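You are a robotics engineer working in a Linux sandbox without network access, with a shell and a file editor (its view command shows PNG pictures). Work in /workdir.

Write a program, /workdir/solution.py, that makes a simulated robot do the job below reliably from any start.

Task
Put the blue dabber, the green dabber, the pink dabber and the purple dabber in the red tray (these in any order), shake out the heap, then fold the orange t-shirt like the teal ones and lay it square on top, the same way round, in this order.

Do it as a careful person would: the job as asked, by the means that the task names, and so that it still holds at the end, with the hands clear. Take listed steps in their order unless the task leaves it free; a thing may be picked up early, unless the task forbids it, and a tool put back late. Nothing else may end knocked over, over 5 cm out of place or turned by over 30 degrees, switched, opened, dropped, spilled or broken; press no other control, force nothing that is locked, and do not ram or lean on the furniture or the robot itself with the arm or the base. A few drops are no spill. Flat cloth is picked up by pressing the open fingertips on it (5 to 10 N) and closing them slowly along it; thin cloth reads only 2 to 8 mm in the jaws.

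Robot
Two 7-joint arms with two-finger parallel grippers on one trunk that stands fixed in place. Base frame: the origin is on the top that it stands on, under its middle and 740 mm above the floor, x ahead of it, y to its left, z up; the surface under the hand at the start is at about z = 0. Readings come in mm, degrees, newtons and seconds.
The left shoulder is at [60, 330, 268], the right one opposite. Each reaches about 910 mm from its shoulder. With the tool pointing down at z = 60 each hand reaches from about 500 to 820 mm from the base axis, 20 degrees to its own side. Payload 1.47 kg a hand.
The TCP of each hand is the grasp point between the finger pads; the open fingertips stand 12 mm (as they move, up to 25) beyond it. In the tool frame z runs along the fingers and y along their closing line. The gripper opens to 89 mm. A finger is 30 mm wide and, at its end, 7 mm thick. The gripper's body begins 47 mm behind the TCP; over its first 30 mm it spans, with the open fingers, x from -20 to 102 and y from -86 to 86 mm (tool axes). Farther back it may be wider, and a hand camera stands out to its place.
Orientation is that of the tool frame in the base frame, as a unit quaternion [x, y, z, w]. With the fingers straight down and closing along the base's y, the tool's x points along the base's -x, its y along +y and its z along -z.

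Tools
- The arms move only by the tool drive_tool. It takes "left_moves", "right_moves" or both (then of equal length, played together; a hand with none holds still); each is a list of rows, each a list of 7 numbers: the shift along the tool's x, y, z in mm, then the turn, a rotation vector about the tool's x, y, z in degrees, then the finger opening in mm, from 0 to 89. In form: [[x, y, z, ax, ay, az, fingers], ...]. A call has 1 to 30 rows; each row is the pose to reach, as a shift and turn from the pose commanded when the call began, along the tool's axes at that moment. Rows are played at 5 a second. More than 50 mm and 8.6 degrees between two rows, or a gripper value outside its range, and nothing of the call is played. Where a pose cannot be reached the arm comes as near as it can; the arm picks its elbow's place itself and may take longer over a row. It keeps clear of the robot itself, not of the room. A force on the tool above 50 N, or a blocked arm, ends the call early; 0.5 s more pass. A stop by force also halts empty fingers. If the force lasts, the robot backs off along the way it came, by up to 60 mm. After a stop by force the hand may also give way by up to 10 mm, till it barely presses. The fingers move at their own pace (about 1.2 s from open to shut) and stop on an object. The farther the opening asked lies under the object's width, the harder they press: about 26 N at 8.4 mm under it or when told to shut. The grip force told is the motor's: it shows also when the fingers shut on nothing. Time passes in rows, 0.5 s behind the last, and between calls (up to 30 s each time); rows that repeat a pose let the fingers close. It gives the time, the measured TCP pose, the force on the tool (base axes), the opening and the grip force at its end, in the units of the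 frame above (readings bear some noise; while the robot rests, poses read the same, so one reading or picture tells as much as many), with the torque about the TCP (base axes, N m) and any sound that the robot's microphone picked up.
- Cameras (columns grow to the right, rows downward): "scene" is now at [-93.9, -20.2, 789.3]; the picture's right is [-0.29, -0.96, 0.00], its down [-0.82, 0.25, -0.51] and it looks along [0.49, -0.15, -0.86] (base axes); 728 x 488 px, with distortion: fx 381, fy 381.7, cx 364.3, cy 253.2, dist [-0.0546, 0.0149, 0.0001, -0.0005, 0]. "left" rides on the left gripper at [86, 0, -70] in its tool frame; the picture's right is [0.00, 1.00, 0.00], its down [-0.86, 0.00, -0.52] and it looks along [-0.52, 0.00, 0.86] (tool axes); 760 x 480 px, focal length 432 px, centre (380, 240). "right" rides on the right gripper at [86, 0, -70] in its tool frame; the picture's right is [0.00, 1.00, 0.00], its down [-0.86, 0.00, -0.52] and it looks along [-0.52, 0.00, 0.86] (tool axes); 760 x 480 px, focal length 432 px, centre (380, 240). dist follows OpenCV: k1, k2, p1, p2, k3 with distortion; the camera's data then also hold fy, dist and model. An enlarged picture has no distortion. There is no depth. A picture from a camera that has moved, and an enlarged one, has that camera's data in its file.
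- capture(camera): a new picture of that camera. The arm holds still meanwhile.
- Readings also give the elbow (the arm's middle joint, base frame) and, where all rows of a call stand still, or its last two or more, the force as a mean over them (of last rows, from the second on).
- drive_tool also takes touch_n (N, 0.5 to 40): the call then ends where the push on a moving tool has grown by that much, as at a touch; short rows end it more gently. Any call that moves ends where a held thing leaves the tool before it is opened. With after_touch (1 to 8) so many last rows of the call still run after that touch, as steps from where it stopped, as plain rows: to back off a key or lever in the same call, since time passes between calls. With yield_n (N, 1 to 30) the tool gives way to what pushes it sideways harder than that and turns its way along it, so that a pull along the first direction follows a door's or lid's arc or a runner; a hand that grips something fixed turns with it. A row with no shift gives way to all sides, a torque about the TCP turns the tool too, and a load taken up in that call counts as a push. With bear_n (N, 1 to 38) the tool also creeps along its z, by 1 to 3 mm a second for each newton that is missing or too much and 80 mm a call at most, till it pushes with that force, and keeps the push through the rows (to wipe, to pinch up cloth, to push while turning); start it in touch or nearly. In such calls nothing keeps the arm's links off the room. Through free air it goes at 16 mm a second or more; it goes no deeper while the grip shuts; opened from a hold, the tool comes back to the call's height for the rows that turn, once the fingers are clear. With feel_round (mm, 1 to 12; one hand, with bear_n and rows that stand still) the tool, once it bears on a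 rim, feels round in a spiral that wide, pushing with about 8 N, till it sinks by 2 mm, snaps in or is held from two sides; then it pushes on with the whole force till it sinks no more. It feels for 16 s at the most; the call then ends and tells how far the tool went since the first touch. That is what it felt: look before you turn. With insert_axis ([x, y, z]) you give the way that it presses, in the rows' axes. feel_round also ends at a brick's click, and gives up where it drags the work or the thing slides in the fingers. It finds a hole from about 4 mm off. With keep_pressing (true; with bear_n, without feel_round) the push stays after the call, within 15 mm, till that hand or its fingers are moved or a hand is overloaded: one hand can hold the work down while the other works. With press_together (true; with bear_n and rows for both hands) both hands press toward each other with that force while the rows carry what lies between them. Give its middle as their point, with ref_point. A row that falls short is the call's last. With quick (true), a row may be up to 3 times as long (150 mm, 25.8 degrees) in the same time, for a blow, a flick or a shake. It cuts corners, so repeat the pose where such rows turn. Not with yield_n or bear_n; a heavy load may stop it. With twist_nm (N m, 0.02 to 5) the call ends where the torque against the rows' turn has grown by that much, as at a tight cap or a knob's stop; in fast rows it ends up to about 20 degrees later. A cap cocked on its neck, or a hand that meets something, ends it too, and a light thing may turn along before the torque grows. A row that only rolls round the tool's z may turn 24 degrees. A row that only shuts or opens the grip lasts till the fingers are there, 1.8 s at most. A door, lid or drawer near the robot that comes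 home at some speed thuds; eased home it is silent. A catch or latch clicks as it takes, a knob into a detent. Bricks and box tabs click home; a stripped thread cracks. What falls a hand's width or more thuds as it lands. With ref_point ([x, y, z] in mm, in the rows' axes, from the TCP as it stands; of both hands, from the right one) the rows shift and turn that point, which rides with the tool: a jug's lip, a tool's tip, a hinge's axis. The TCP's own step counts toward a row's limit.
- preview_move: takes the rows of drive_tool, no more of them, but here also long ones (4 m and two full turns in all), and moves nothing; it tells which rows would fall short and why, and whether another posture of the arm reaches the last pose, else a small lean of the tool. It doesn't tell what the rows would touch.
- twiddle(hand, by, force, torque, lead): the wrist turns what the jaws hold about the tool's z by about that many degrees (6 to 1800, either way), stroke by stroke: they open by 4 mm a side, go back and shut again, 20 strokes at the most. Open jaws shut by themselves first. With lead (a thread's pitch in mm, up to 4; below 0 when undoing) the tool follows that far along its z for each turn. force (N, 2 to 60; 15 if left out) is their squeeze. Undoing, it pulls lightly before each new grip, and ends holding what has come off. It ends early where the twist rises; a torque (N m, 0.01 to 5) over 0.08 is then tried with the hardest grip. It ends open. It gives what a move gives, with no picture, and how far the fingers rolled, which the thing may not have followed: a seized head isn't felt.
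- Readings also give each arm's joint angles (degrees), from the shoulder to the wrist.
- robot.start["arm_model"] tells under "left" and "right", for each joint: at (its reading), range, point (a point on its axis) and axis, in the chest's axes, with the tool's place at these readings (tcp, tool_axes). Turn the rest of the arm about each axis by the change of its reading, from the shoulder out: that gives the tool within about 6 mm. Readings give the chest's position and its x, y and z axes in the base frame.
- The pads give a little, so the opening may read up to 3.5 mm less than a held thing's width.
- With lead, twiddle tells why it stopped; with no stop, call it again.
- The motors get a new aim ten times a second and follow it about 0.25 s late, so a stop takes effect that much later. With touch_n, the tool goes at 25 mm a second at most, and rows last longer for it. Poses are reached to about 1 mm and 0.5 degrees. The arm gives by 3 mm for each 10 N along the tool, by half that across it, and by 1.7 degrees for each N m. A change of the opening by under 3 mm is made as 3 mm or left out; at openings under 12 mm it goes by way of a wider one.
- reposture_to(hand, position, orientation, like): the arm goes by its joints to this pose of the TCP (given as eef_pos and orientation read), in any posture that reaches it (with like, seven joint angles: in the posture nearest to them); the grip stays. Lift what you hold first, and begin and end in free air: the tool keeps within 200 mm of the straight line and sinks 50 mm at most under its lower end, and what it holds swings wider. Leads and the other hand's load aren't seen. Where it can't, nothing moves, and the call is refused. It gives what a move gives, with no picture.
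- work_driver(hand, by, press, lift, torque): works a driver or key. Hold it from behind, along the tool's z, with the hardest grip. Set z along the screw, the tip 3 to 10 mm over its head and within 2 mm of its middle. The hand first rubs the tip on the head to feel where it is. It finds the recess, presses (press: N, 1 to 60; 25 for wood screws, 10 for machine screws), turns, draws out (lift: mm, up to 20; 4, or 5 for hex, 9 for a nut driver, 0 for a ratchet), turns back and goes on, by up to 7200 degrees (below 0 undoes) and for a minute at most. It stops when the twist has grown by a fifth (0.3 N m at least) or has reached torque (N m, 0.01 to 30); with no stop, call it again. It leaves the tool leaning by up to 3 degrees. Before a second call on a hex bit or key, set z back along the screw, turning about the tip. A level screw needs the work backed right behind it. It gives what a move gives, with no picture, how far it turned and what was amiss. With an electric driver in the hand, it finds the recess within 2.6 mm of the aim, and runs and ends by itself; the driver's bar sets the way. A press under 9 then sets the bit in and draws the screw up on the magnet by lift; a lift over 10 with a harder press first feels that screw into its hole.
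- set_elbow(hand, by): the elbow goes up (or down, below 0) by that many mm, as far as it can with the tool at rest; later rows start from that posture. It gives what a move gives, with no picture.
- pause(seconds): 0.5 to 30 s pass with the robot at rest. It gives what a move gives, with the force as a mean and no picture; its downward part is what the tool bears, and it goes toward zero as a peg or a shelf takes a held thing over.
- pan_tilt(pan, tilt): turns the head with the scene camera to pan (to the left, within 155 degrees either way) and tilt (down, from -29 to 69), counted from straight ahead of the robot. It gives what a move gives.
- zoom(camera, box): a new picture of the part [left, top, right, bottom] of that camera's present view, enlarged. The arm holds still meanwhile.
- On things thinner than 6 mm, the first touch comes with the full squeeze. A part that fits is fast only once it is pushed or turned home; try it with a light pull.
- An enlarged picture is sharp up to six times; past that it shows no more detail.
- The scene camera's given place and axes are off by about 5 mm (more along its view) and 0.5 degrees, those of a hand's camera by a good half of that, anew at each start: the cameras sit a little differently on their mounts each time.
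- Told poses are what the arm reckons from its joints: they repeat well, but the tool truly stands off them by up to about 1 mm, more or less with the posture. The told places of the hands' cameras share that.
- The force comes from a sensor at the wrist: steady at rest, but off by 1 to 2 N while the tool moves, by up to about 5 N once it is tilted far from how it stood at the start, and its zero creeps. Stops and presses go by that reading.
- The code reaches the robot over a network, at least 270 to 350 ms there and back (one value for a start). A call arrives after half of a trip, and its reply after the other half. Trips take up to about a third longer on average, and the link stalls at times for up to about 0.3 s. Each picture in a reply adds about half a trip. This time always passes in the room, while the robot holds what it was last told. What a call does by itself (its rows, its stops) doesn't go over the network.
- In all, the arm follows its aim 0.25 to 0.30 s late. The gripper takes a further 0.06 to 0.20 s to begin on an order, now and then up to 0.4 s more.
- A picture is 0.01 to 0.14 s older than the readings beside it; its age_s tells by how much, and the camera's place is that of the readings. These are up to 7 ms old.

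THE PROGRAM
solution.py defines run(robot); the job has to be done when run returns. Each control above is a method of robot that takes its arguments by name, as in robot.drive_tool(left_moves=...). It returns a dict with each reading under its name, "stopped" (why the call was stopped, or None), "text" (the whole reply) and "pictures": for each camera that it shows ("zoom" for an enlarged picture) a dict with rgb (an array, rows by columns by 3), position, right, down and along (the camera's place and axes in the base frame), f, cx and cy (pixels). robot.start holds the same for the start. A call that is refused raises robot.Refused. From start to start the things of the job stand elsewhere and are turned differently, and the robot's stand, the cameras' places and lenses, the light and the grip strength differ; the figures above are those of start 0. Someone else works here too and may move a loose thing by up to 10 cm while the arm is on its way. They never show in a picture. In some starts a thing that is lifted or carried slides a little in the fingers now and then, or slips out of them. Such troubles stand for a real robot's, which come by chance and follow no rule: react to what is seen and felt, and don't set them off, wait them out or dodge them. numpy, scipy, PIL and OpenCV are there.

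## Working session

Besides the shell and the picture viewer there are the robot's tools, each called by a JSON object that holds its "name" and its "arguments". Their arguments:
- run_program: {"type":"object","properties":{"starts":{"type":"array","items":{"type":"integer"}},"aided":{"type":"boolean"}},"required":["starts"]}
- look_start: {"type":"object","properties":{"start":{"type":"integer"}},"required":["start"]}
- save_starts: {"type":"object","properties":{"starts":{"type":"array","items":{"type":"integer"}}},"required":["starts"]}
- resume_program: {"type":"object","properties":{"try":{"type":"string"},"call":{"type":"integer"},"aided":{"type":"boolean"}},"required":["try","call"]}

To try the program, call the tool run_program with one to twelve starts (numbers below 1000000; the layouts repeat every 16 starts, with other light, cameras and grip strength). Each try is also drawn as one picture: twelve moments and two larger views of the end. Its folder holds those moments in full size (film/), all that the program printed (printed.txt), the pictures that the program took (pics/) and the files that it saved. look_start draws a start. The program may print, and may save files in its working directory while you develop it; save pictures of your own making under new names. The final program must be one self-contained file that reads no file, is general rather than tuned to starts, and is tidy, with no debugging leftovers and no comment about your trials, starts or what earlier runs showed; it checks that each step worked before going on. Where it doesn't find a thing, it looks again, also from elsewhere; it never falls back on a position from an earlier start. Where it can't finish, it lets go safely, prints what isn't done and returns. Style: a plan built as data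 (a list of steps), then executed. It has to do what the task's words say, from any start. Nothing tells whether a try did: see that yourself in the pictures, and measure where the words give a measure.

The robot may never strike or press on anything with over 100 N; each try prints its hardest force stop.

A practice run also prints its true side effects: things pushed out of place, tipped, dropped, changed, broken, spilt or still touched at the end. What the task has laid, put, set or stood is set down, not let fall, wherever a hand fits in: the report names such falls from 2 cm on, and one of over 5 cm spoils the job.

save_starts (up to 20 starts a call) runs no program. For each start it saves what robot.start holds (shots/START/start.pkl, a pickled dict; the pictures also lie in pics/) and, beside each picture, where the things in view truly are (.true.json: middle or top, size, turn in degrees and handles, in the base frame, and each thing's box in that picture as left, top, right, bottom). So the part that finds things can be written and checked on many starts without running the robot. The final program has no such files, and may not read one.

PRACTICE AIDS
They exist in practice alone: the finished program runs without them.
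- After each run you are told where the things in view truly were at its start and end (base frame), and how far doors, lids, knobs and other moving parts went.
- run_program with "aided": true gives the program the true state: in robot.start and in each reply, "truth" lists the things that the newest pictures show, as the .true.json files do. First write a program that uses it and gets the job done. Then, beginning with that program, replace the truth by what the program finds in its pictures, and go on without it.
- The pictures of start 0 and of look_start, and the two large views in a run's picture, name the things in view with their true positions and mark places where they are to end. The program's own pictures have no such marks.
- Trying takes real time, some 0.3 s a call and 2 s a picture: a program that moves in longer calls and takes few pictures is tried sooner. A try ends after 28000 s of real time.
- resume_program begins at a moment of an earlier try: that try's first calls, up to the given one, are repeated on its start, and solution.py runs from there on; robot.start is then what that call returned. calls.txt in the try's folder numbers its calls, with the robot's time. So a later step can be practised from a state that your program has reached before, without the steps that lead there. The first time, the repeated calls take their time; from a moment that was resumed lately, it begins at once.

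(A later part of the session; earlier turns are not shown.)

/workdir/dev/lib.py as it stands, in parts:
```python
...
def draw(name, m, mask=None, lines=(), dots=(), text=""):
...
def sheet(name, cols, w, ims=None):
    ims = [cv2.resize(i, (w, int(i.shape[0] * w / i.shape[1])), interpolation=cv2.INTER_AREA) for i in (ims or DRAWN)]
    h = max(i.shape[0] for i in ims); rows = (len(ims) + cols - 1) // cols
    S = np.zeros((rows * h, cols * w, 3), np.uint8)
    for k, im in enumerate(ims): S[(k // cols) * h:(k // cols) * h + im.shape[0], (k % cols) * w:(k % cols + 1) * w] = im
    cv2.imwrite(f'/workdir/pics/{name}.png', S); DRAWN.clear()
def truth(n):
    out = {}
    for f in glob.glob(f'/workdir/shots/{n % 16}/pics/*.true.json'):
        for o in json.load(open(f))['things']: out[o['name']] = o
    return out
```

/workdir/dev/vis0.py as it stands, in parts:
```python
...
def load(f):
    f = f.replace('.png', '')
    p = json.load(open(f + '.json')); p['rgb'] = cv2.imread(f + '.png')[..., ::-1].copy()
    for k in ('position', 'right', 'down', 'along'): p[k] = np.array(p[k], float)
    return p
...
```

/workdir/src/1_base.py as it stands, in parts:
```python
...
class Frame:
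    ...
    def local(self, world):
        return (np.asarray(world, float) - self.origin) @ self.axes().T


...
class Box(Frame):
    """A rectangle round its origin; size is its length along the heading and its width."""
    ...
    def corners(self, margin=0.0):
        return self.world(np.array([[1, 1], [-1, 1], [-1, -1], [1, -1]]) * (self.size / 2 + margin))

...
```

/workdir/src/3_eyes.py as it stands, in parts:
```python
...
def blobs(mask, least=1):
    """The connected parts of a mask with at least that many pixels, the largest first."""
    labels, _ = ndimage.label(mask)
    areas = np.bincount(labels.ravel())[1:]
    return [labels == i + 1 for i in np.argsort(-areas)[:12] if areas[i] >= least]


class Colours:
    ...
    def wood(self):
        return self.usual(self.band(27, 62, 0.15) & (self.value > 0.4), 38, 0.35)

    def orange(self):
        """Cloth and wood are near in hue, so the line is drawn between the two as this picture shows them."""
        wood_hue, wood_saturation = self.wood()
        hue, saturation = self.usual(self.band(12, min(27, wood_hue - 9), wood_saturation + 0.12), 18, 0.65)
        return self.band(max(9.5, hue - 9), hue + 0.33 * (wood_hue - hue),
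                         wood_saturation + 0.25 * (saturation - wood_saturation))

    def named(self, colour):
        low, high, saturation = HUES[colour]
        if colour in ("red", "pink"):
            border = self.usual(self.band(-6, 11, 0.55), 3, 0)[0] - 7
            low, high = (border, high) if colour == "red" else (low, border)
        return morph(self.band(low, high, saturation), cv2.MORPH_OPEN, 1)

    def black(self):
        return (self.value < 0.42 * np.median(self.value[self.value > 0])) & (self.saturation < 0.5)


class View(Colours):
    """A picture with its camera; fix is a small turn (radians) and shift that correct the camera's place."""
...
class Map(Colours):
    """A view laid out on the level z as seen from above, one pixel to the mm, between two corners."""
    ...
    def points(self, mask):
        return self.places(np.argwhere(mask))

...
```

{"name": "run_program", "arguments": {"starts": [0,1,2,3,4,5,6,7,8,9,12,14]}}

```text
start 0: the program ran to its end; ended at 27 s after 20 calls; force stops 0; side effects: none; picture: runs/012_start0/film.png
truly, at the start (base frame, mm): dabber middle [461.0, -480.0, 31.0], turned -93.0 degrees; red tray top [264.0, -322.0, 4.0], turned 93.0 degrees; dabber middle [465.0, -400.0, 31.0], turned -93.0 degrees; dabber middle [389.0, -476.0, 31.0], turned -93.0 degrees; dabber middle [393.0, -396.0, 31.0], turned -93.0 degrees; orange t-shirt middle [305.0, -37.0, 33.0], its own corners (two of the hem, then the upper outer ends) [[231.0, -35.0, 2.0], [295.0, -30.0, 2.0], [346.0, -134.0, 1.0], [248.0, 41.0, 1.0]], the middle of its top edge [394.0, -54.0, 2.0], 20% lying open; white palette middle [427.0, -438.0, 5.0], turned 87.0 degrees; red tray middle [264.0, -322.0, 15.0],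 turned 93.0 degrees; folded teal t-shirt middle [365.0, 315.0, 31.0], turned 118.0 degrees; grey shirt tray middle [98.0, -604.0, 43.0], turned 88.0 degrees
truly, at the end (base frame, mm): dabber middle [461.0, -480.0, 31.0], turned -93.0 degrees; red tray top [264.0, -322.0, 4.0], turned 93.0 degrees; dabber middle [465.0, -400.0, 31.0], turned -93.0 degrees; dabber middle [389.0, -476.0, 31.0], turned -93.0 degrees; dabber middle [393.0, -396.0, 31.0], turned -93.0 degrees; orange t-shirt middle [305.0, -37.0, 33.0], its own corners (two of the hem, then the upper outer ends) [[231.0, -35.0, 2.0], [295.0, -30.0, 2.0], [346.0, -134.0, 1.0], [248.0, 41.0, 1.0]], the middle of its top edge [394.0, -54.0, 2.0], 20% lying open; folded teal t-shirt middle [365.0, 315.0, 31.0], turned 118.0 degrees; folded teal t-shirt middle [359.0, 311.0, 10.0], turned 116.0 degrees; red tray middle [264.0, -322.0, 15.0], turned 93.0 degrees

start 1: the program ran to its end; ended at 29 s after 20 calls; force stops 0; side effects: none; picture: runs/012_start1/film.png
truly, at the start (base frame, mm): dabber middle [399.0, -312.0, 31.0], turned 99.0 degrees; red tray top [269.0, -328.0, 4.0], turned 93.0 degrees; dabber middle [412.0, -391.0, 31.0], turned 99.0 degrees; dabber middle [470.0, -301.0, 31.0], turned 99.0 degrees; dabber middle [483.0, -380.0, 31.0], turned 99.0 degrees; orange t-shirt middle [295.0, -3.0, 33.0], its own corners (two of the hem, then the upper outer ends) [[369.0, -5.0, 2.0], [305.0, -10.0, 2.0], [254.0, 94.0, 1.0], [352.0, -81.0, 1.0]], the middle of its top edge [206.0, 14.0, 2.0], 20% lying open; white palette middle [441.0, -346.0, 5.0], turned -81.0 degrees; red tray middle [269.0, -328.0, 15.0], turned 93.0 degrees; grey shirt tray middle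 [95.0, -562.0, 43.0], turned 88.0 degrees
truly, at the end (base frame, mm): dabber middle [399.0, -312.0, 31.0], turned 99.0 degrees; red tray top [269.0, -328.0, 4.0], turned 93.0 degrees; dabber middle [412.0, -391.0, 31.0], turned 99.0 degrees; dabber middle [470.0, -301.0, 31.0], turned 99.0 degrees; dabber middle [483.0, -380.0, 31.0], turned 99.0 degrees; orange t-shirt middle [295.0, -3.0, 33.0], its own corners (two of the hem, then the upper outer ends) [[369.0, -5.0, 2.0], [305.0, -10.0, 2.0], [254.0, 94.0, 1.0], [352.0, -81.0, 1.0]], the middle of its top edge [206.0, 14.0, 2.0], 20% lying open; folded teal t-shirt middle [332.0, 339.0, 31.0], turned 80.0 degrees; folded teal t-shirt middle [322.0, 342.0, 10.0], turned 78.0 degrees; red tray middle [269.0, -328.0, 15.0], turned 93.0 degrees

start 2: the program ran to its end; ended at 27 s after 20 calls; force stops 0; side effects: none; picture: runs/012_start2/film.png
truly, at the start (base frame, mm): dabber middle [411.0, -395.0, 31.0], turned 112.0 degrees; red tray top [241.0, -291.0, 4.0], turned 114.0 degrees; dabber middle [441.0, -470.0, 31.0], turned 112.0 degrees; dabber middle [478.0, -369.0, 31.0], turned 112.0 degrees; dabber middle [507.0, -443.0, 31.0], turned 112.0 degrees; orange t-shirt middle [305.0, 13.0, 33.0], its own corners (two of the hem, then the upper outer ends) [[231.0, 15.0, 2.0], [295.0, 20.0, 2.0], [346.0, -84.0, 1.0], [248.0, 91.0, 1.0]], the middle of its top edge [394.0, -4.0, 2.0], 20% lying open; white palette middle [459.0, -419.0, 5.0], turned -68.0 degrees; grey shirt tray middle [136.0, -561.0, 43.0], turned 89.0 degrees; red tray middle [241.0, -291.0, 15.0], turned 114.0 degrees
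truly, at the end (base frame, mm): dabber middle [411.0, -395.0, 31.0], turned 112.0 degrees; red tray top [241.0, -291.0, 4.0], turned 114.0 degrees; dabber middle [441.0, -470.0, 31.0], turned 112.0 degrees; dabber middle [478.0, -369.0, 31.0], turned 112.0 degrees; dabber middle [507.0, -443.0, 31.0], turned 112.0 degrees; orange t-shirt middle [305.0, 13.0, 33.0], its own corners (two of the hem, then the upper outer ends) [[231.0, 15.0, 2.0], [295.0, 20.0, 2.0], [346.0, -84.0, 1.0], [248.0, 91.0, 1.0]], the middle of its top edge [394.0, -4.0, 2.0], 20% lying open; folded teal t-shirt middle [381.0, 364.0, 31.0], turned 62.0 degrees; folded teal t-shirt middle [372.0, 360.0, 10.0], turned 60.0 degrees; red tray middle [241.0, -291.0, 15.0], turned 114.0 degrees

start 3: the program ran to its end; ended at 28 s after 20 calls; force stops 0; side effects: none; picture: runs/012_start3/film.png
truly, at the start (base frame, mm): dabber middle [572.0, -489.0, 31.0], turned -117.0 degrees; red tray top [303.0, -338.0, 4.0], turned 107.0 degrees; dabber middle [608.0, -417.0, 31.0], turned -117.0 degrees; dabber middle [508.0, -457.0, 31.0], turned -117.0 degrees; dabber middle [544.0, -385.0, 31.0], turned -117.0 degrees; orange t-shirt middle [405.0, -37.0, 33.0], its own corners (two of the hem, then the upper outer ends) [[331.0, -35.0, 2.0], [395.0, -30.0, 2.0], [446.0, -134.0, 1.0], [348.0, 41.0, 1.0]], the middle of its top edge [494.0, -54.0, 2.0], 20% lying open; red tray middle [303.0, -338.0, 15.0], turned 107.0 degrees; white palette middle [558.0, -437.0, 5.0], turned 63.0 degrees; grey shirt tray middle [220.0, -600.0, 43.0], turned 88.0 degrees
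truly, at the end (base frame, mm): dabber middle [572.0, -489.0, 31.0], turned -117.0 degrees; red tray top [303.0, -338.0, 4.0], turned 107.0 degrees; dabber middle [608.0, -417.0, 31.0], turned -117.0 degrees; dabber middle [508.0, -457.0, 31.0], turned -117.0 degrees; dabber middle [544.0, -385.0, 31.0], turned -117.0 degrees; orange t-shirt middle [405.0, -37.0, 33.0], its own corners (two of the hem, then the upper outer ends) [[331.0, -35.0, 2.0], [395.0, -30.0, 2.0], [446.0, -134.0, 1.0], [348.0, 41.0, 1.0]], the middle of its top edge [494.0, -54.0, 2.0], 20% lying open; folded teal t-shirt middle [475.0, 351.0, 31.0], turned 69.0 degrees; folded teal t-shirt middle [466.0, 348.0, 10.0], turned 66.0 degrees; red tray middle [303.0, -338.0, 15.0], turned 107.0 degrees

start 4: the program ran to its end; ended at 28 s after 20 calls; force stops 0; side effects: none; picture: runs/012_start4/film.png
truly, at the start (base frame, mm): dabber middle [547.0, -382.0, 31.0], turned -95.0 degrees; red tray top [313.0, -269.0, 4.0], turned 80.0 degrees; dabber middle [554.0, -302.0, 31.0], turned -95.0 degrees; dabber middle [475.0, -375.0, 31.0], turned -95.0 degrees; dabber middle [483.0, -296.0, 31.0], turned -95.0 degrees; orange t-shirt middle [345.0, -3.0, 33.0], its own corners (two of the hem, then the upper outer ends) [[419.0, -5.0, 2.0], [355.0, -10.0, 2.0], [304.0, 94.0, 1.0], [402.0, -81.0, 1.0]], the middle of its top edge [256.0, 14.0, 2.0], 20% lying open; red tray middle [313.0, -269.0, 15.0], turned 80.0 degrees; white palette middle [515.0, -339.0, 5.0], turned 85.0 degrees; grey shirt tray middle [118.0, -557.0, 43.0], turned 87.0 degrees
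truly, at the end (base frame, mm): dabber middle [547.0, -382.0, 31.0], turned -95.0 degrees; red tray top [313.0, -269.0, 4.0], turned 80.0 degrees; dabber middle [554.0, -302.0, 31.0], turned -95.0 degrees; dabber middle [475.0, -375.0, 31.0], turned -95.0 degrees; dabber middle [483.0, -296.0, 31.0], turned -95.0 degrees; orange t-shirt middle [345.0, -3.0, 33.0], its own corners (two of the hem, then the upper outer ends) [[419.0, -5.0, 2.0], [355.0, -10.0, 2.0], [304.0, 94.0, 1.0], [402.0, -81.0, 1.0]], the middle of its top edge [256.0, 14.0, 2.0], 20% lying open; folded teal t-shirt middle [369.0, 358.0, 31.0], turned 62.0 degrees; folded teal t-shirt middle [361.0, 354.0, 10.0], turned 59.0 degrees; red tray middle [313.0, -269.0, 15.0], turned 80.0 degrees

start 5: the program ran to its end; ended at 29 s after 20 calls; force stops 0; side effects: none; picture: runs/012_start5/film.png
truly, at the start (base frame, mm): dabber middle [403.0, -346.0, 31.0], turned 157.0 degrees; red tray top [249.0, -317.0, 4.0], turned 88.0 degrees; dabber middle [477.0, -377.0, 31.0], turned 157.0 degrees; dabber middle [431.0, -279.0, 31.0], turned 157.0 degrees; dabber middle [505.0, -311.0, 31.0], turned 157.0 degrees; orange t-shirt middle [295.0, -53.0, 33.0], its own corners (two of the hem, then the upper outer ends) [[369.0, -55.0, 2.0], [305.0, -60.0, 2.0], [254.0, 44.0, 1.0], [352.0, -131.0, 1.0]], the middle of its top edge [206.0, -36.0, 2.0], 20% lying open; white palette middle [454.0, -328.0, 5.0], turned -23.0 degrees; red tray middle [249.0, -317.0, 15.0], turned 88.0 degrees
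truly, at the end (base frame, mm): dabber middle [403.0, -346.0, 31.0], turned 157.0 degrees; red tray top [249.0, -317.0, 4.0], turned 88.0 degrees; dabber middle [477.0, -377.0, 31.0], turned 157.0 degrees; dabber middle [431.0, -279.0, 31.0], turned 157.0 degrees; dabber middle [505.0, -311.0, 31.0], turned 157.0 degrees; orange t-shirt middle [295.0, -53.0, 33.0], its own corners (two of the hem, then the upper outer ends) [[369.0, -55.0, 2.0], [305.0, -60.0, 2.0], [254.0, 44.0, 1.0], [352.0, -131.0, 1.0]], the middle of its top edge [206.0, -36.0, 2.0], 20% lying open; folded teal t-shirt middle [349.0, 259.0, 31.0], turned 102.0 degrees; folded teal t-shirt middle [338.0, 247.0, 10.0], turned 100.0 degrees; red tray middle [249.0, -317.0, 15.0], turned 88.0 degrees

start 6: the program ran to its end; ended at 26 s after 20 calls; force stops 0; side effects: none; picture: runs/012_start6/film.png
truly, at the start (base frame, mm): dabber middle [543.0, -245.0, 31.0], turned 59.0 degrees; red tray top [314.0, -367.0, 4.0], turned 97.0 degrees; dabber middle [503.0, -314.0, 31.0], turned 59.0 degrees; dabber middle [605.0, -282.0, 31.0], turned 59.0 degrees; dabber middle [565.0, -351.0, 31.0], turned 59.0 degrees; orange t-shirt middle [395.0, -53.0, 33.0], its own corners (two of the hem, then the upper outer ends) [[469.0, -55.0, 2.0], [405.0, -60.0, 2.0], [354.0, 44.0, 1.0], [452.0, -131.0, 1.0]], the middle of its top edge [306.0, -36.0, 2.0], 20% lying open; red tray middle [314.0, -367.0, 15.0], turned 97.0 degrees; white palette middle [554.0, -298.0, 5.0], turned -121.0 degrees; grey shirt tray middle [206.0, -610.0, 43.0], turned 89.0 degrees
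truly, at the end (base frame, mm): dabber middle [543.0, -245.0, 31.0], turned 59.0 degrees; red tray top [314.0, -367.0, 4.0], turned 97.0 degrees; dabber middle [503.0, -314.0, 31.0], turned 59.0 degrees; dabber middle [605.0, -282.0, 31.0], turned 59.0 degrees; dabber middle [565.0, -351.0, 31.0], turned 59.0 degrees; orange t-shirt middle [395.0, -53.0, 33.0], its own corners (two of the hem, then the upper outer ends) [[469.0, -55.0, 2.0], [405.0, -60.0, 2.0], [354.0, 44.0, 1.0], [452.0, -131.0, 1.0]], the middle of its top edge [306.0, -36.0, 2.0], 20% lying open; folded teal t-shirt middle [448.0, 339.0, 31.0], turned 116.0 degrees; folded teal t-shirt middle [441.0, 334.0, 10.0], turned 113.0 degrees; red tray middle [314.0, -367.0, 15.0], turned 97.0 degrees

start 7: the program ran to its end; ended at 27 s after 20 calls; force stops 0; side effects: none; picture: runs/012_start7/film.png
truly, at the start (base frame, mm): dabber middle [543.0, -319.0, 31.0], turned -74.0 degrees; red tray top [259.0, -260.0, 4.0], turned 62.0 degrees; dabber middle [521.0, -242.0, 31.0], turned -74.0 degrees; dabber middle [474.0, -339.0, 31.0], turned -74.0 degrees; dabber middle [452.0, -262.0, 31.0], turned -74.0 degrees; orange t-shirt middle [355.0, 13.0, 33.0], its own corners (two of the hem, then the upper outer ends) [[281.0, 15.0, 2.0], [345.0, 20.0, 2.0], [396.0, -84.0, 1.0], [298.0, 91.0, 1.0]], the middle of its top edge [444.0, -4.0, 2.0], 20% lying open; grey shirt tray middle [127.0, -553.0, 43.0], turned 89.0 degrees; white palette middle [497.0, -290.0, 5.0], turned 106.0 degrees; red tray middle [259.0, -260.0, 15.0], turned 62.0 degrees
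truly, at the end (base frame, mm): dabber middle [543.0, -319.0, 31.0], turned -74.0 degrees; red tray top [259.0, -260.0, 4.0], turned 62.0 degrees; dabber middle [521.0, -242.0, 31.0], turned -74.0 degrees; dabber middle [474.0, -339.0, 31.0], turned -74.0 degrees; dabber middle [452.0, -262.0, 31.0], turned -74.0 degrees; orange t-shirt middle [355.0, 13.0, 33.0], its own corners (two of the hem, then the upper outer ends) [[281.0, 15.0, 2.0], [345.0, 20.0, 2.0], [396.0, -84.0, 1.0], [298.0, 91.0, 1.0]], the middle of its top edge [444.0, -4.0, 2.0], 20% lying open; folded teal t-shirt middle [381.0, 295.0, 31.0], turned 89.0 degrees; folded teal t-shirt middle [371.0, 294.0, 10.0], turned 86.0 degrees; red tray middle [259.0, -260.0, 15.0], turned 62.0 degrees

start 8: the program ran to its end; ended at 26 s after 20 calls; force stops 0; side effects: none; picture: runs/012_start8/film.png
truly, at the start (base frame, mm): dabber middle [543.0, -341.0, 31.0], turned -80.0 degrees; red tray top [240.0, -292.0, 4.0], turned 118.0 degrees; dabber middle [529.0, -263.0, 31.0], turned -80.0 degrees; dabber middle [472.0, -354.0, 31.0], turned -80.0 degrees; dabber middle [458.0, -275.0, 31.0], turned -80.0 degrees; orange t-shirt middle [345.0, -3.0, 33.0], its own corners (two of the hem, then the upper outer ends) [[419.0, -5.0, 2.0], [355.0, -10.0, 2.0], [304.0, 94.0, 1.0], [402.0, -81.0, 1.0]], the middle of its top edge [256.0, 14.0, 2.0], 20% lying open; white palette middle [500.0, -308.0, 5.0], turned 100.0 degrees; grey shirt tray middle [160.0, -560.0, 43.0], turned 92.0 degrees; red tray middle [240.0, -292.0, 15.0], turned 118.0 degrees
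truly, at the end (base frame, mm): dabber middle [543.0, -341.0, 31.0], turned -80.0 degrees; red tray top [240.0, -292.0, 4.0], turned 118.0 degrees; dabber middle [529.0, -263.0, 31.0], turned -80.0 degrees; dabber middle [472.0, -354.0, 31.0], turned -80.0 degrees; dabber middle [458.0, -275.0, 31.0], turned -80.0 degrees; orange t-shirt middle [345.0, -3.0, 33.0], its own corners (two of the hem, then the upper outer ends) [[419.0, -5.0, 2.0], [355.0, -10.0, 2.0], [304.0, 94.0, 1.0], [402.0, -81.0, 1.0]], the middle of its top edge [256.0, 14.0, 2.0], 20% lying open; folded teal t-shirt middle [436.0, 324.0, 31.0], turned 74.0 degrees; folded teal t-shirt middle [426.0, 323.0, 10.0], turned 72.0 degrees; red tray middle [240.0, -292.0, 15.0], turned 118.0 degrees

start 9: the program ran to its end; ended at 28 s after 20 calls; force stops 0; side effects: none; picture: runs/012_start9/film.png
truly, at the start (base frame, mm): dabber middle [550.0, -425.0, 31.0], turned -91.0 degrees; red tray top [312.0, -340.0, 4.0], turned 85.0 degrees; dabber middle [552.0, -345.0, 31.0], turned -91.0 degrees; dabber middle [478.0, -424.0, 31.0], turned -91.0 degrees; dabber middle [480.0, -344.0, 31.0], turned -91.0 degrees; orange t-shirt middle [355.0, -37.0, 33.0], its own corners (two of the hem, then the upper outer ends) [[281.0, -35.0, 2.0], [345.0, -30.0, 2.0], [396.0, -134.0, 1.0], [298.0, 41.0, 1.0]], the middle of its top edge [444.0, -54.0, 2.0], 20% lying open; red tray middle [312.0, -340.0, 15.0], turned 85.0 degrees; folded teal t-shirt middle [402.0, 303.0, 31.0], turned 69.0 degrees; white palette middle [515.0, -384.0, 5.0], turned 89.0 degrees; folded teal t-shirt middle [393.0, 300.0, 10.0], turned 66.0 degrees; grey shirt tray middle [135.0, -608.0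, 43.0], turned 89.0 degrees
truly, at the end (base frame, mm): dabber middle [550.0, -425.0, 31.0], turned -91.0 degrees; red tray top [312.0, -340.0, 4.0], turned 85.0 degrees; dabber middle [552.0, -345.0, 31.0], turned -91.0 degrees; dabber middle [478.0, -424.0, 31.0], turned -91.0 degrees; dabber middle [480.0, -344.0, 31.0], turned -91.0 degrees; orange t-shirt middle [355.0, -37.0, 33.0], its own corners (two of the hem, then the upper outer ends) [[281.0, -35.0, 2.0], [345.0, -30.0, 2.0], [396.0, -134.0, 1.0], [298.0, 41.0, 1.0]], the middle of its top edge [444.0, -54.0, 2.0], 20% lying open; folded teal t-shirt middle [402.0, 303.0, 31.0], turned 69.0 degrees; folded teal t-shirt middle [393.0, 300.0, 10.0], turned 66.0 degrees; red tray middle [312.0, -340.0, 15.0], turned 85.0 degrees

start 12: the program ran to its end; ended at 28 s after 20 calls; force stops 0; side effects: none; picture: runs/012_start12/film.png
truly, at the start (base frame, mm): dabber middle [553.0, -432.0, 31.0], turned -82.0 degrees; red tray top [321.0, -320.0, 4.0], turned 84.0 degrees; dabber middle [542.0, -353.0, 31.0], turned -82.0 degrees; dabber middle [482.0, -442.0, 31.0], turned -82.0 degrees; dabber middle [471.0, -363.0, 31.0], turned -82.0 degrees; orange t-shirt middle [355.0, 13.0, 33.0], its own corners (two of the hem, then the upper outer ends) [[281.0, 15.0, 2.0], [345.0, 20.0, 2.0], [396.0, -84.0, 1.0], [298.0, 91.0, 1.0]], the middle of its top edge [444.0, -4.0, 2.0], 20% lying open; white palette middle [512.0, -398.0, 5.0], turned 98.0 degrees; red tray middle [321.0, -320.0, 15.0], turned 84.0 degrees; grey shirt tray middle [137.0, -559.0, 43.0], turned 91.0 degrees
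truly, at the end (base frame, mm): dabber middle [553.0, -432.0, 31.0], turned -82.0 degrees; red tray top [321.0, -320.0, 4.0], turned 84.0 degrees; dabber middle [542.0, -353.0, 31.0], turned -82.0 degrees; dabber middle [482.0, -442.0, 31.0], turned -82.0 degrees; dabber middle [471.0, -363.0, 31.0], turned -82.0 degrees; orange t-shirt middle [355.0, 13.0, 33.0], its own corners (two of the hem, then the upper outer ends) [[281.0, 15.0, 2.0], [345.0, 20.0, 2.0], [396.0, -84.0, 1.0], [298.0, 91.0, 1.0]], the middle of its top edge [444.0, -4.0, 2.0], 20% lying open; folded teal t-shirt middle [433.0, 380.0, 31.0], turned 67.0 degrees; folded teal t-shirt middle [424.0, 376.0, 10.0], turned 65.0 degrees; red tray middle [321.0, -320.0, 15.0], turned 84.0 degrees

start 14: the program ran to its end; ended at 27 s after 20 calls; force stops 0; side effects: none; picture: runs/012_start14/film.png
truly, at the start (base frame, mm): dabber middle [542.0, -356.0, 31.0], turned 69.0 degrees; red tray top [299.0, -248.0, 4.0], turned 88.0 degrees; dabber middle [513.0, -431.0, 31.0], turned 69.0 degrees; dabber middle [609.0, -382.0, 31.0], turned 69.0 degrees; dabber middle [581.0, -457.0, 31.0], turned 69.0 degrees; orange t-shirt middle [395.0, -3.0, 33.0], its own corners (two of the hem, then the upper outer ends) [[469.0, -5.0, 2.0], [405.0, -10.0, 2.0], [354.0, 94.0, 1.0], [452.0, -81.0, 1.0]], the middle of its top edge [306.0, 14.0, 2.0], 20% lying open; red tray middle [299.0, -248.0, 15.0], turned 88.0 degrees; grey shirt tray middle [189.0, -550.0, 43.0], turned 90.0 degrees; white palette middle [561.0, -406.0, 5.0], turned -111.0 degrees
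truly, at the end (base frame, mm): dabber middle [542.0, -356.0, 31.0], turned 69.0 degrees; red tray top [299.0, -248.0, 4.0], turned 88.0 degrees; dabber middle [513.0, -431.0, 31.0], turned 69.0 degrees; dabber middle [609.0, -382.0, 31.0], turned 69.0 degrees; dabber middle [581.0, -457.0, 31.0], turned 69.0 degrees; orange t-shirt middle [395.0, -3.0, 33.0], its own corners (two of the hem, then the upper outer ends) [[469.0, -5.0, 2.0], [405.0, -10.0, 2.0], [354.0, 94.0, 1.0], [452.0, -81.0, 1.0]], the middle of its top edge [306.0, 14.0, 2.0], 20% lying open; folded teal t-shirt middle [442.0, 321.0, 31.0], turned 91.0 degrees; folded teal t-shirt middle [432.0, 318.0, 10.0], turned 88.0 degrees; red tray middle [299.0, -248.0, 15.0], turned 88.0 degrees
```

```bash
cd /workdir; grep -h -E "^    (room|calib)" runs/012_*/log.txt | cut -c1-150 | paste - - - | cut -c1-230; cat >> dev/lib.py <<'E'
import pickle
PILES={0:(365,315,118),1:(332,339,80),2:(381,364,62),3:(475,351,69),4:(369,358,62),5:(349,259,102),6:(448,339,116),7:(381,295,89),8:(436,324,74),9:(402,303,69),12:(433,380,67),14:(442,321,91)}
def run_views(d, kind='zoom'):
    fix, fe = pickle.load(open(glob.glob(f'/workdir/runs/{d}/k*_fix.pkl')[0],'rb'))
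    return [(f, fix, fe) for f in sorted(glob.glob(f'/workdir/runs/{d}/pics/*{kind}.png'))]
E
cat > /tmp/c.py <<'E'
exec(open('/workdir/dev/lib.py').read())
for n,(x,y,h) in PILES.items():
    f,fix,fe=run_views(f'012_start{n}')[4]
    v=View(load(f),fix); c=np.array([x,y]); b=Box(c,h-90,np.array([229,189]))
    m=Map(v,42,c-170,c+170)
    blue=m.points(blobs(m.named('blue'))[0]); L=b.local(blue)
    e=cv2.fitEllipse(cv2.convexHull(L.astype(np.float32)))
    T=b.local(m.points(blobs(m.named('teal'))[0]))
    print(n,L.min(0),L.max(0),(L.min(0)+L.max(0))/2,np.array(e[0]),round(e[2],1),'teal',T.min(0),T.max(0))
    draw('',m,blobs(m.named('teal'))[0],[b.corners()],text=str(n))
sheet('a',4,460)
E
python3 /tmp/c.py
```

```text
    room -294.0 678.0 556.0	    calibration [ 0.  -1.4 -1.  -3.7 -1.  -2.5  2.3 -5.5] [ 0.7  0.7 -0.8  0.6 -1.2 -0.2  1.3 -1. ] [ 0.6 -0.1  0.2  0.6 -0.4 -0.8]	    room -296.0 680.0 554.0
    room -290.0 724.0 560.0	    calibration [2.1 0.5 5.6 0.1 1.7 1.2 5.1 0.9] [ 0.   0.3  0.7  0.1 -0.4 -0.1 -0.2 -0.2] [ 0.5  0.1 -0.8 -0.5 -0.1 -0. ]	    room -294.0 726.0 556.0
    room -246.0 722.0 604.0	    calibration [-1.4 -1.6  1.8 -1.5 -2.5 -0.8  0.3 -0.8] [-0.   0.3  0.8  0.  -0.3  0.1 -0.3 -0.4] [ 0.6 -0.3 -0.6 -0.4 -0.  -0. ]	    room -244.0 728.0 606.0
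    room -192.0 724.0 658.0	    calibration [ 3.9 -2.6  4.   0.3  1.  -2.1  0.7  1.9] [ 0.4 -0.3  0.2 -0.4  0.1 -0.2 -0.4  0.8] [-0.1  0.  -0.2 -1.6  0.4  1.1]	    room -192.0 730.0 658.0
    room -290.0 732.0 560.0	    calibration [2.9 2.2 4.  0.4 1.5 1.9 4.3 1. ] [ 0.7  0.7  0.2 -0.2 -1.  -0.2  0.1 -0.2] [ 0.3 -0.1 -0.4 -0.4 -0.3 -0.4]	    room -294.0 730.0 556.0
    room -198.0 678.0 652.0	    calibration [-0.2  0.8 -2.1  1.9 -3.  -1.  -5.4  1.2] [ 0.4  0.4  0.4 -0.2 -0.2 -0.1 -0.4 -0. ] [-0.4 -0.5  0.5 -0.8 -0.1  0.3]	    room -192.0 678.0 658.0
    room -234.0 728.0 616.0	    calibration [ 7.  -4.1  4.2 -8.1  9.5 -4.9  6.1 -9.4] [ 0.4 -0.1  0.1 -0.6  0.1  0.7 -0.6 -0.2] [-0.1  0.1  0.9  0.   0.7 -1.2]	    room -242.0 726.0 608.0
    room -288.0 686.0 562.0	    calibration [ 2.7  3.   2.  -0.4  3.8  2.   2.6 -1.4] [ 0.1  0.6  0.4 -0.  -0.2  0.  -0.3 -0.6] [-0.1 -0.1  0.3  0.2 -0.2 -1. ]	    room -292.0 680.0 558.0
    room -182.0 676.0 668.0	    calibration [  6.9  -3.2   6.7  -8.6  17.4 -10.6] [-3.4  1.3  0.7  0.4  1.  -2.1] [ 0.3  1.   1.8  0.8 -0.3 -1. ]	    room -200.0 678.0 650.0
    room -242.0 752.0 608.0	    calibration [-1.3 10.1 -1.   3.4  0.6  8.9  1.2  4. ] [ 0.1  1.3  0.2 -0.4 -0.5 -0.1  0.1 -0.5] [-0.3 -0.7 -0.3  0.7 -0.7 -2.1]	    room -242.0 732.0 608.0
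    room -236.0 726.0 614.0	    calibration [ 6.7 -5.9  3.8 -8.6  7.4 -7.8  4.2 -9.3] [ 0.5  0.3  0.2 -0.8  0.   0.1 -0.6  0.3] [ 0.   0.   1.  -0.5  0.7 -0.6]	    room -244.0 730.0 606.0
    room -252.0 670.0 598.0	    calibration [-1.2 -7.  -2.3 -8.6 -3.7 -8.4 -4.7 -8.7] [ 0.9  0.5  0.7 -0.8 -0.6  0.4 -0.9 -0.2] [ 0.4 -0.8  0.6 -0.5  0.6 -0.5]	    room -246.0 682.0 604.0
0 [ 51.3 -59.9] [77.7 57. ] [64.5 -1.4] [65.1 -0.9] 1.4 teal [-136.4  -92.3] [97.2 85.8]
1 [ 52.7 -63.2] [79.1 53.2] [65.9 -5. ] [66.  -5.6] 1.7 teal [-127.6 -109.3] [100.6  80.2]
2 [ 55.4 -63.1] [82.  53.6] [68.7 -4.7] [68.5 -5.3] 1.3 teal [-121.  -115.3] [104.2  80.1]
3 [ 53.8 -63.4] [80.4 53.3] [67.1 -5. ] [67.5 -5.7] 1.2 teal [-129.2 -115. ] [101.7  80.5]
4 [ 54.6 -65.8] [80.7 50.4] [67.6 -7.7] [67.5 -8.8] 0.8 teal [-121.5 -117.4] [103.3  77.4]
5 [ 51.7 -60.6] [79.3 56.7] [65.5 -2. ] [65.9 -2. ] 1.6 teal [-133.3  -97. ] [99.3 84. ]
6 [ 43.1 -55.8] [68.8 60. ] [55.9  2.1] [56.7  2.4] 1.5 teal [-145.8  -88.4] [87.7 88.2]
7 [ 54.5 -60.8] [79.7 56.2] [67.1 -2.3] [67.7 -3.1] 0.7 teal [-132.  -102.2] [100.5  83.7]
8 [ 53.8 -62.4] [80.4 54. ] [67.1 -4.2] [67.4 -5. ] 1.4 teal [-129.1 -110.7] [101.   81.1]
9 [ 53.4 -62.4] [79.6 54.6] [66.5 -3.9] [66.7 -4.4] 1.3 teal [-127.8 -110.5] [101.1  81.9]
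12 [ 53.6 -63. ] [79.2 52.3] [66.4 -5.4] [66.5 -6.2] 1.4 teal [-125.8 -115.8] [101.2  79.4]
14 [ 51.4 -61.2] [78.6 55.9] [65.  -2.7] [65.5 -3.6] 1.1 teal [-136.2 -102.9] [97.9 82.7]
```

View /workdir/pics/a.png

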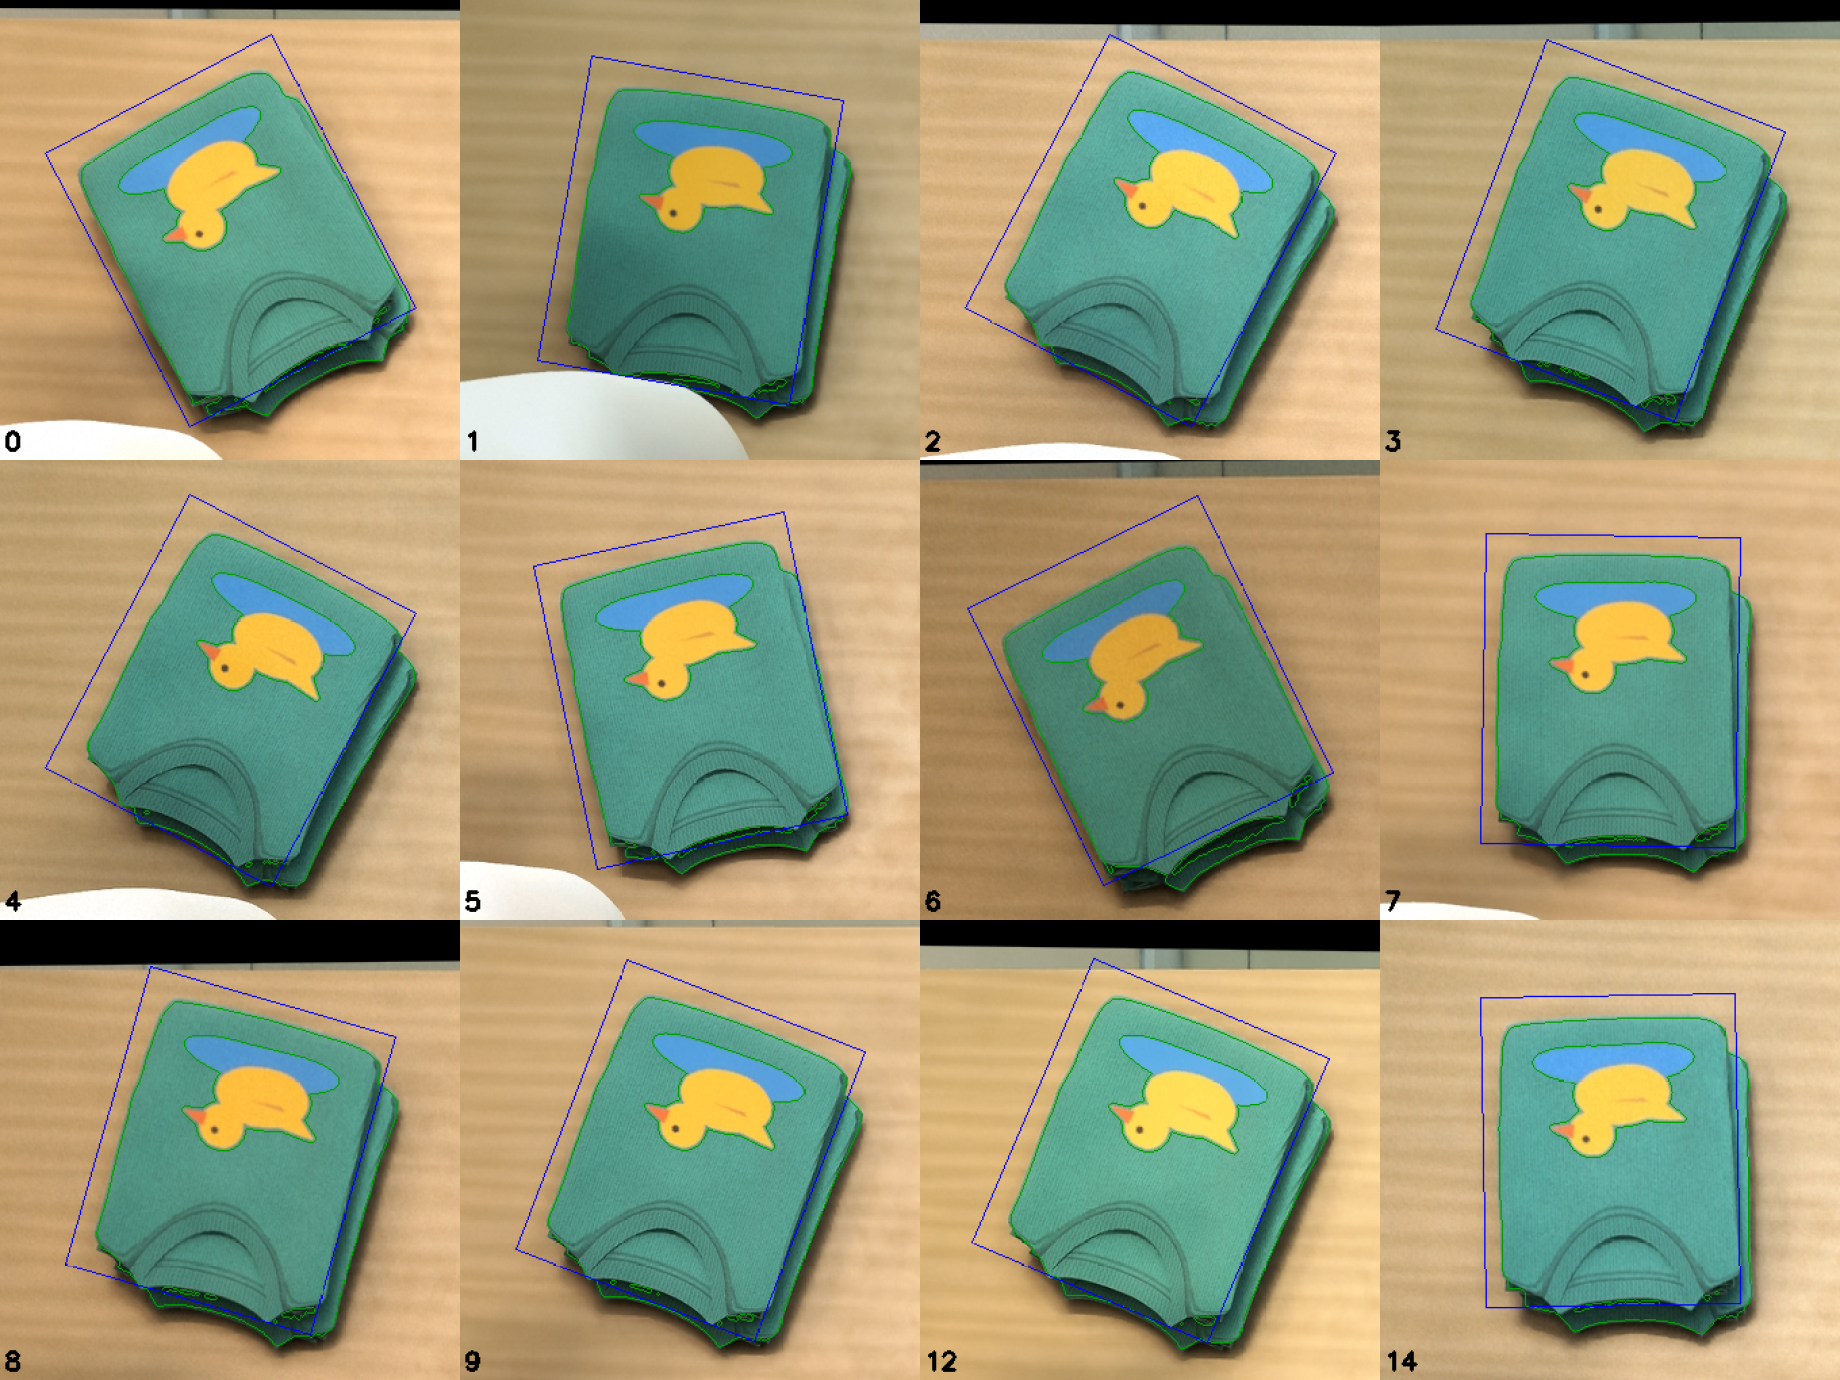

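```bash
cd /workdir; cat > /tmp/c.py <<'E'
exec(open('/workdir/dev/lib.py').read())
for n in (6,):
  for f,fix,fe in run_views(f'012_start{n}')[:4]:
    v=View(load(f)); v.high=np.zeros(2); draw('',v,v.black()); print(np.median(v.value), np.percentile(v.value,5))
for n in (0,1,6,12):
  f,fix,fe=run_views(f'012_start{n}')[5]
  v=View(load(f)); v.high=np.zeros(2); draw('',v,(v.saturation<0.5*v.wood()[1])); print(v.wood())
for n in (0,1):
  for f in [run_views(f'012_start{n}')[7][0], run_views(f'012_start{n}','right')[-1][0]]:
    v=View(load(f)); v.high=np.zeros(2); draw('',v,v.orange())
sheet('a',4,470)
E
python3 /tmp/c.py
```

```text
0.848747 0.18946
0.85061204 0.2044955
0.8298263 0.17677191
0.8431927 0.19022962
(np.float32(33.23677), np.float32(0.36330223))
(np.float32(40.8517), np.float32(0.30648464))
(np.float32(33.85636), np.float32(0.39498967))
(np.float32(38.606888), np.float32(0.3568393))
```

View /workdir/pics/a.png

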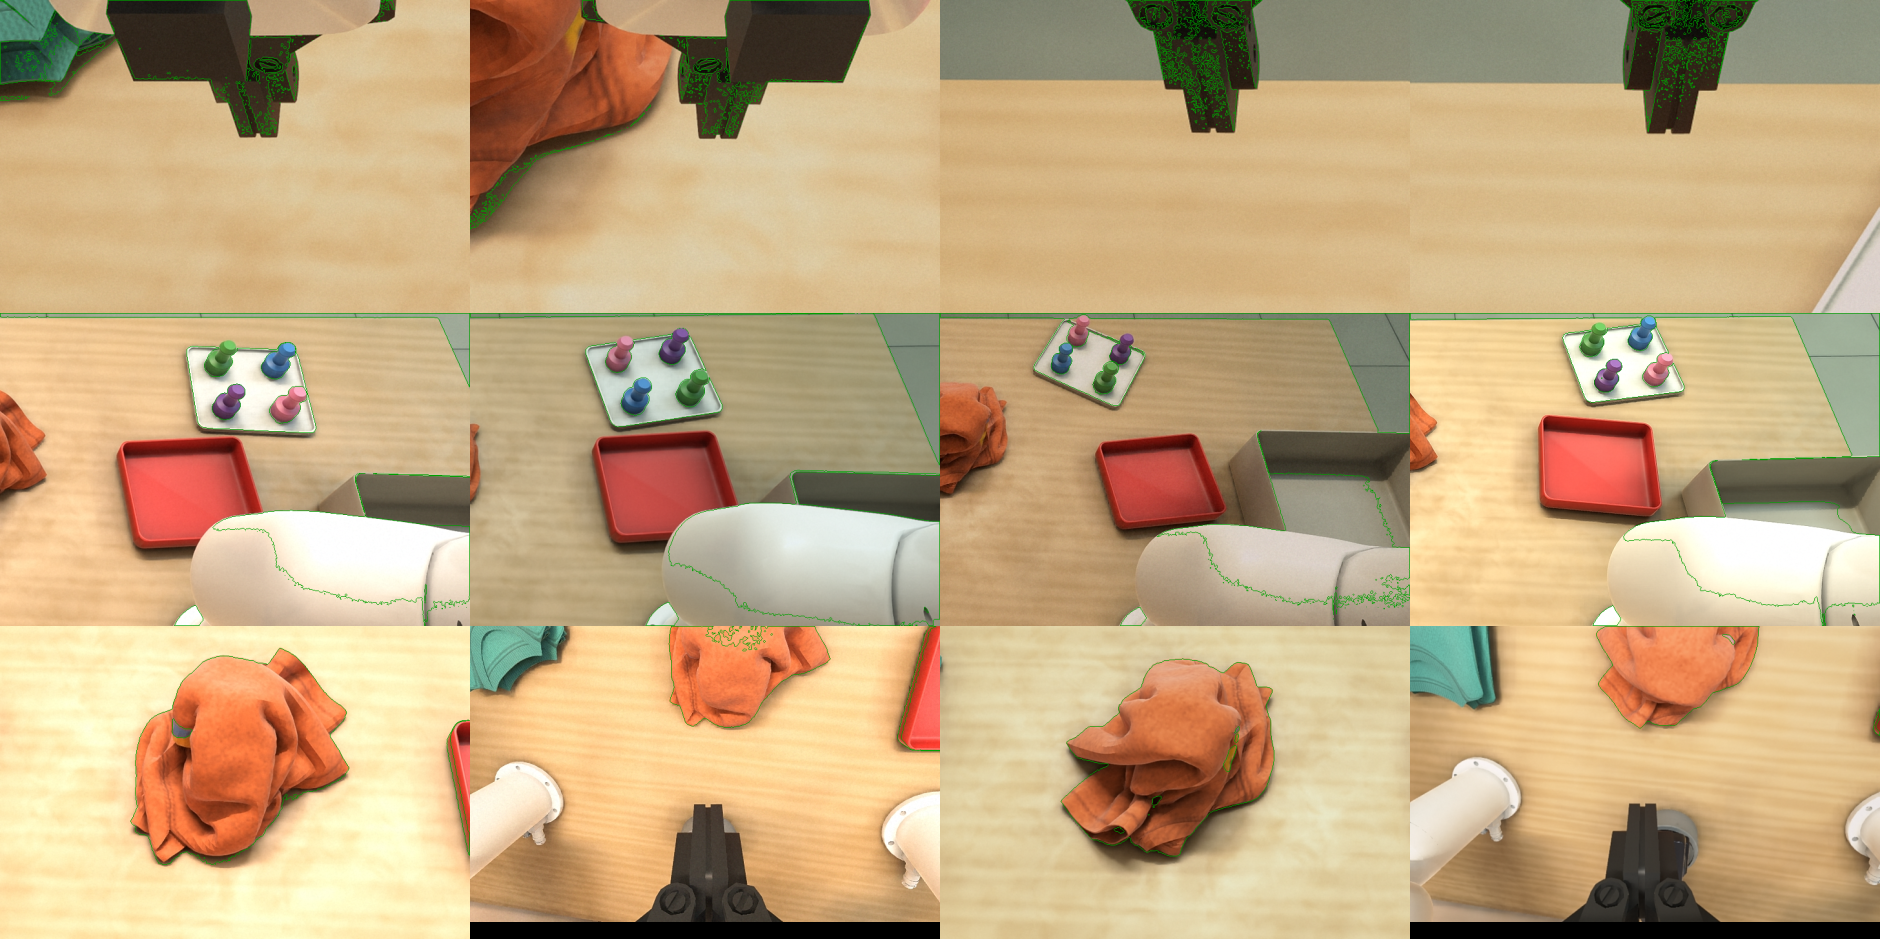

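```bash
cd /workdir; cat > /tmp/c.py <<'E'
exec(open('/workdir/dev/lib.py').read())
for n in (0,3,1,14):
  f,fix,fe=run_views(f'012_start{n}')[7]
  t=truth(n)['orange t-shirt']; c=np.array(t['centre'][:2])
  m=Map(View(load(f),fix),3,c-135,c+135)
  draw('',m,None,dots=[p[:2] for p in t['own_corners']]+[t['neck'][:2]])
sheet('a',4,480)
E
python3 /tmp/c.py
```

```text
(no output)
```

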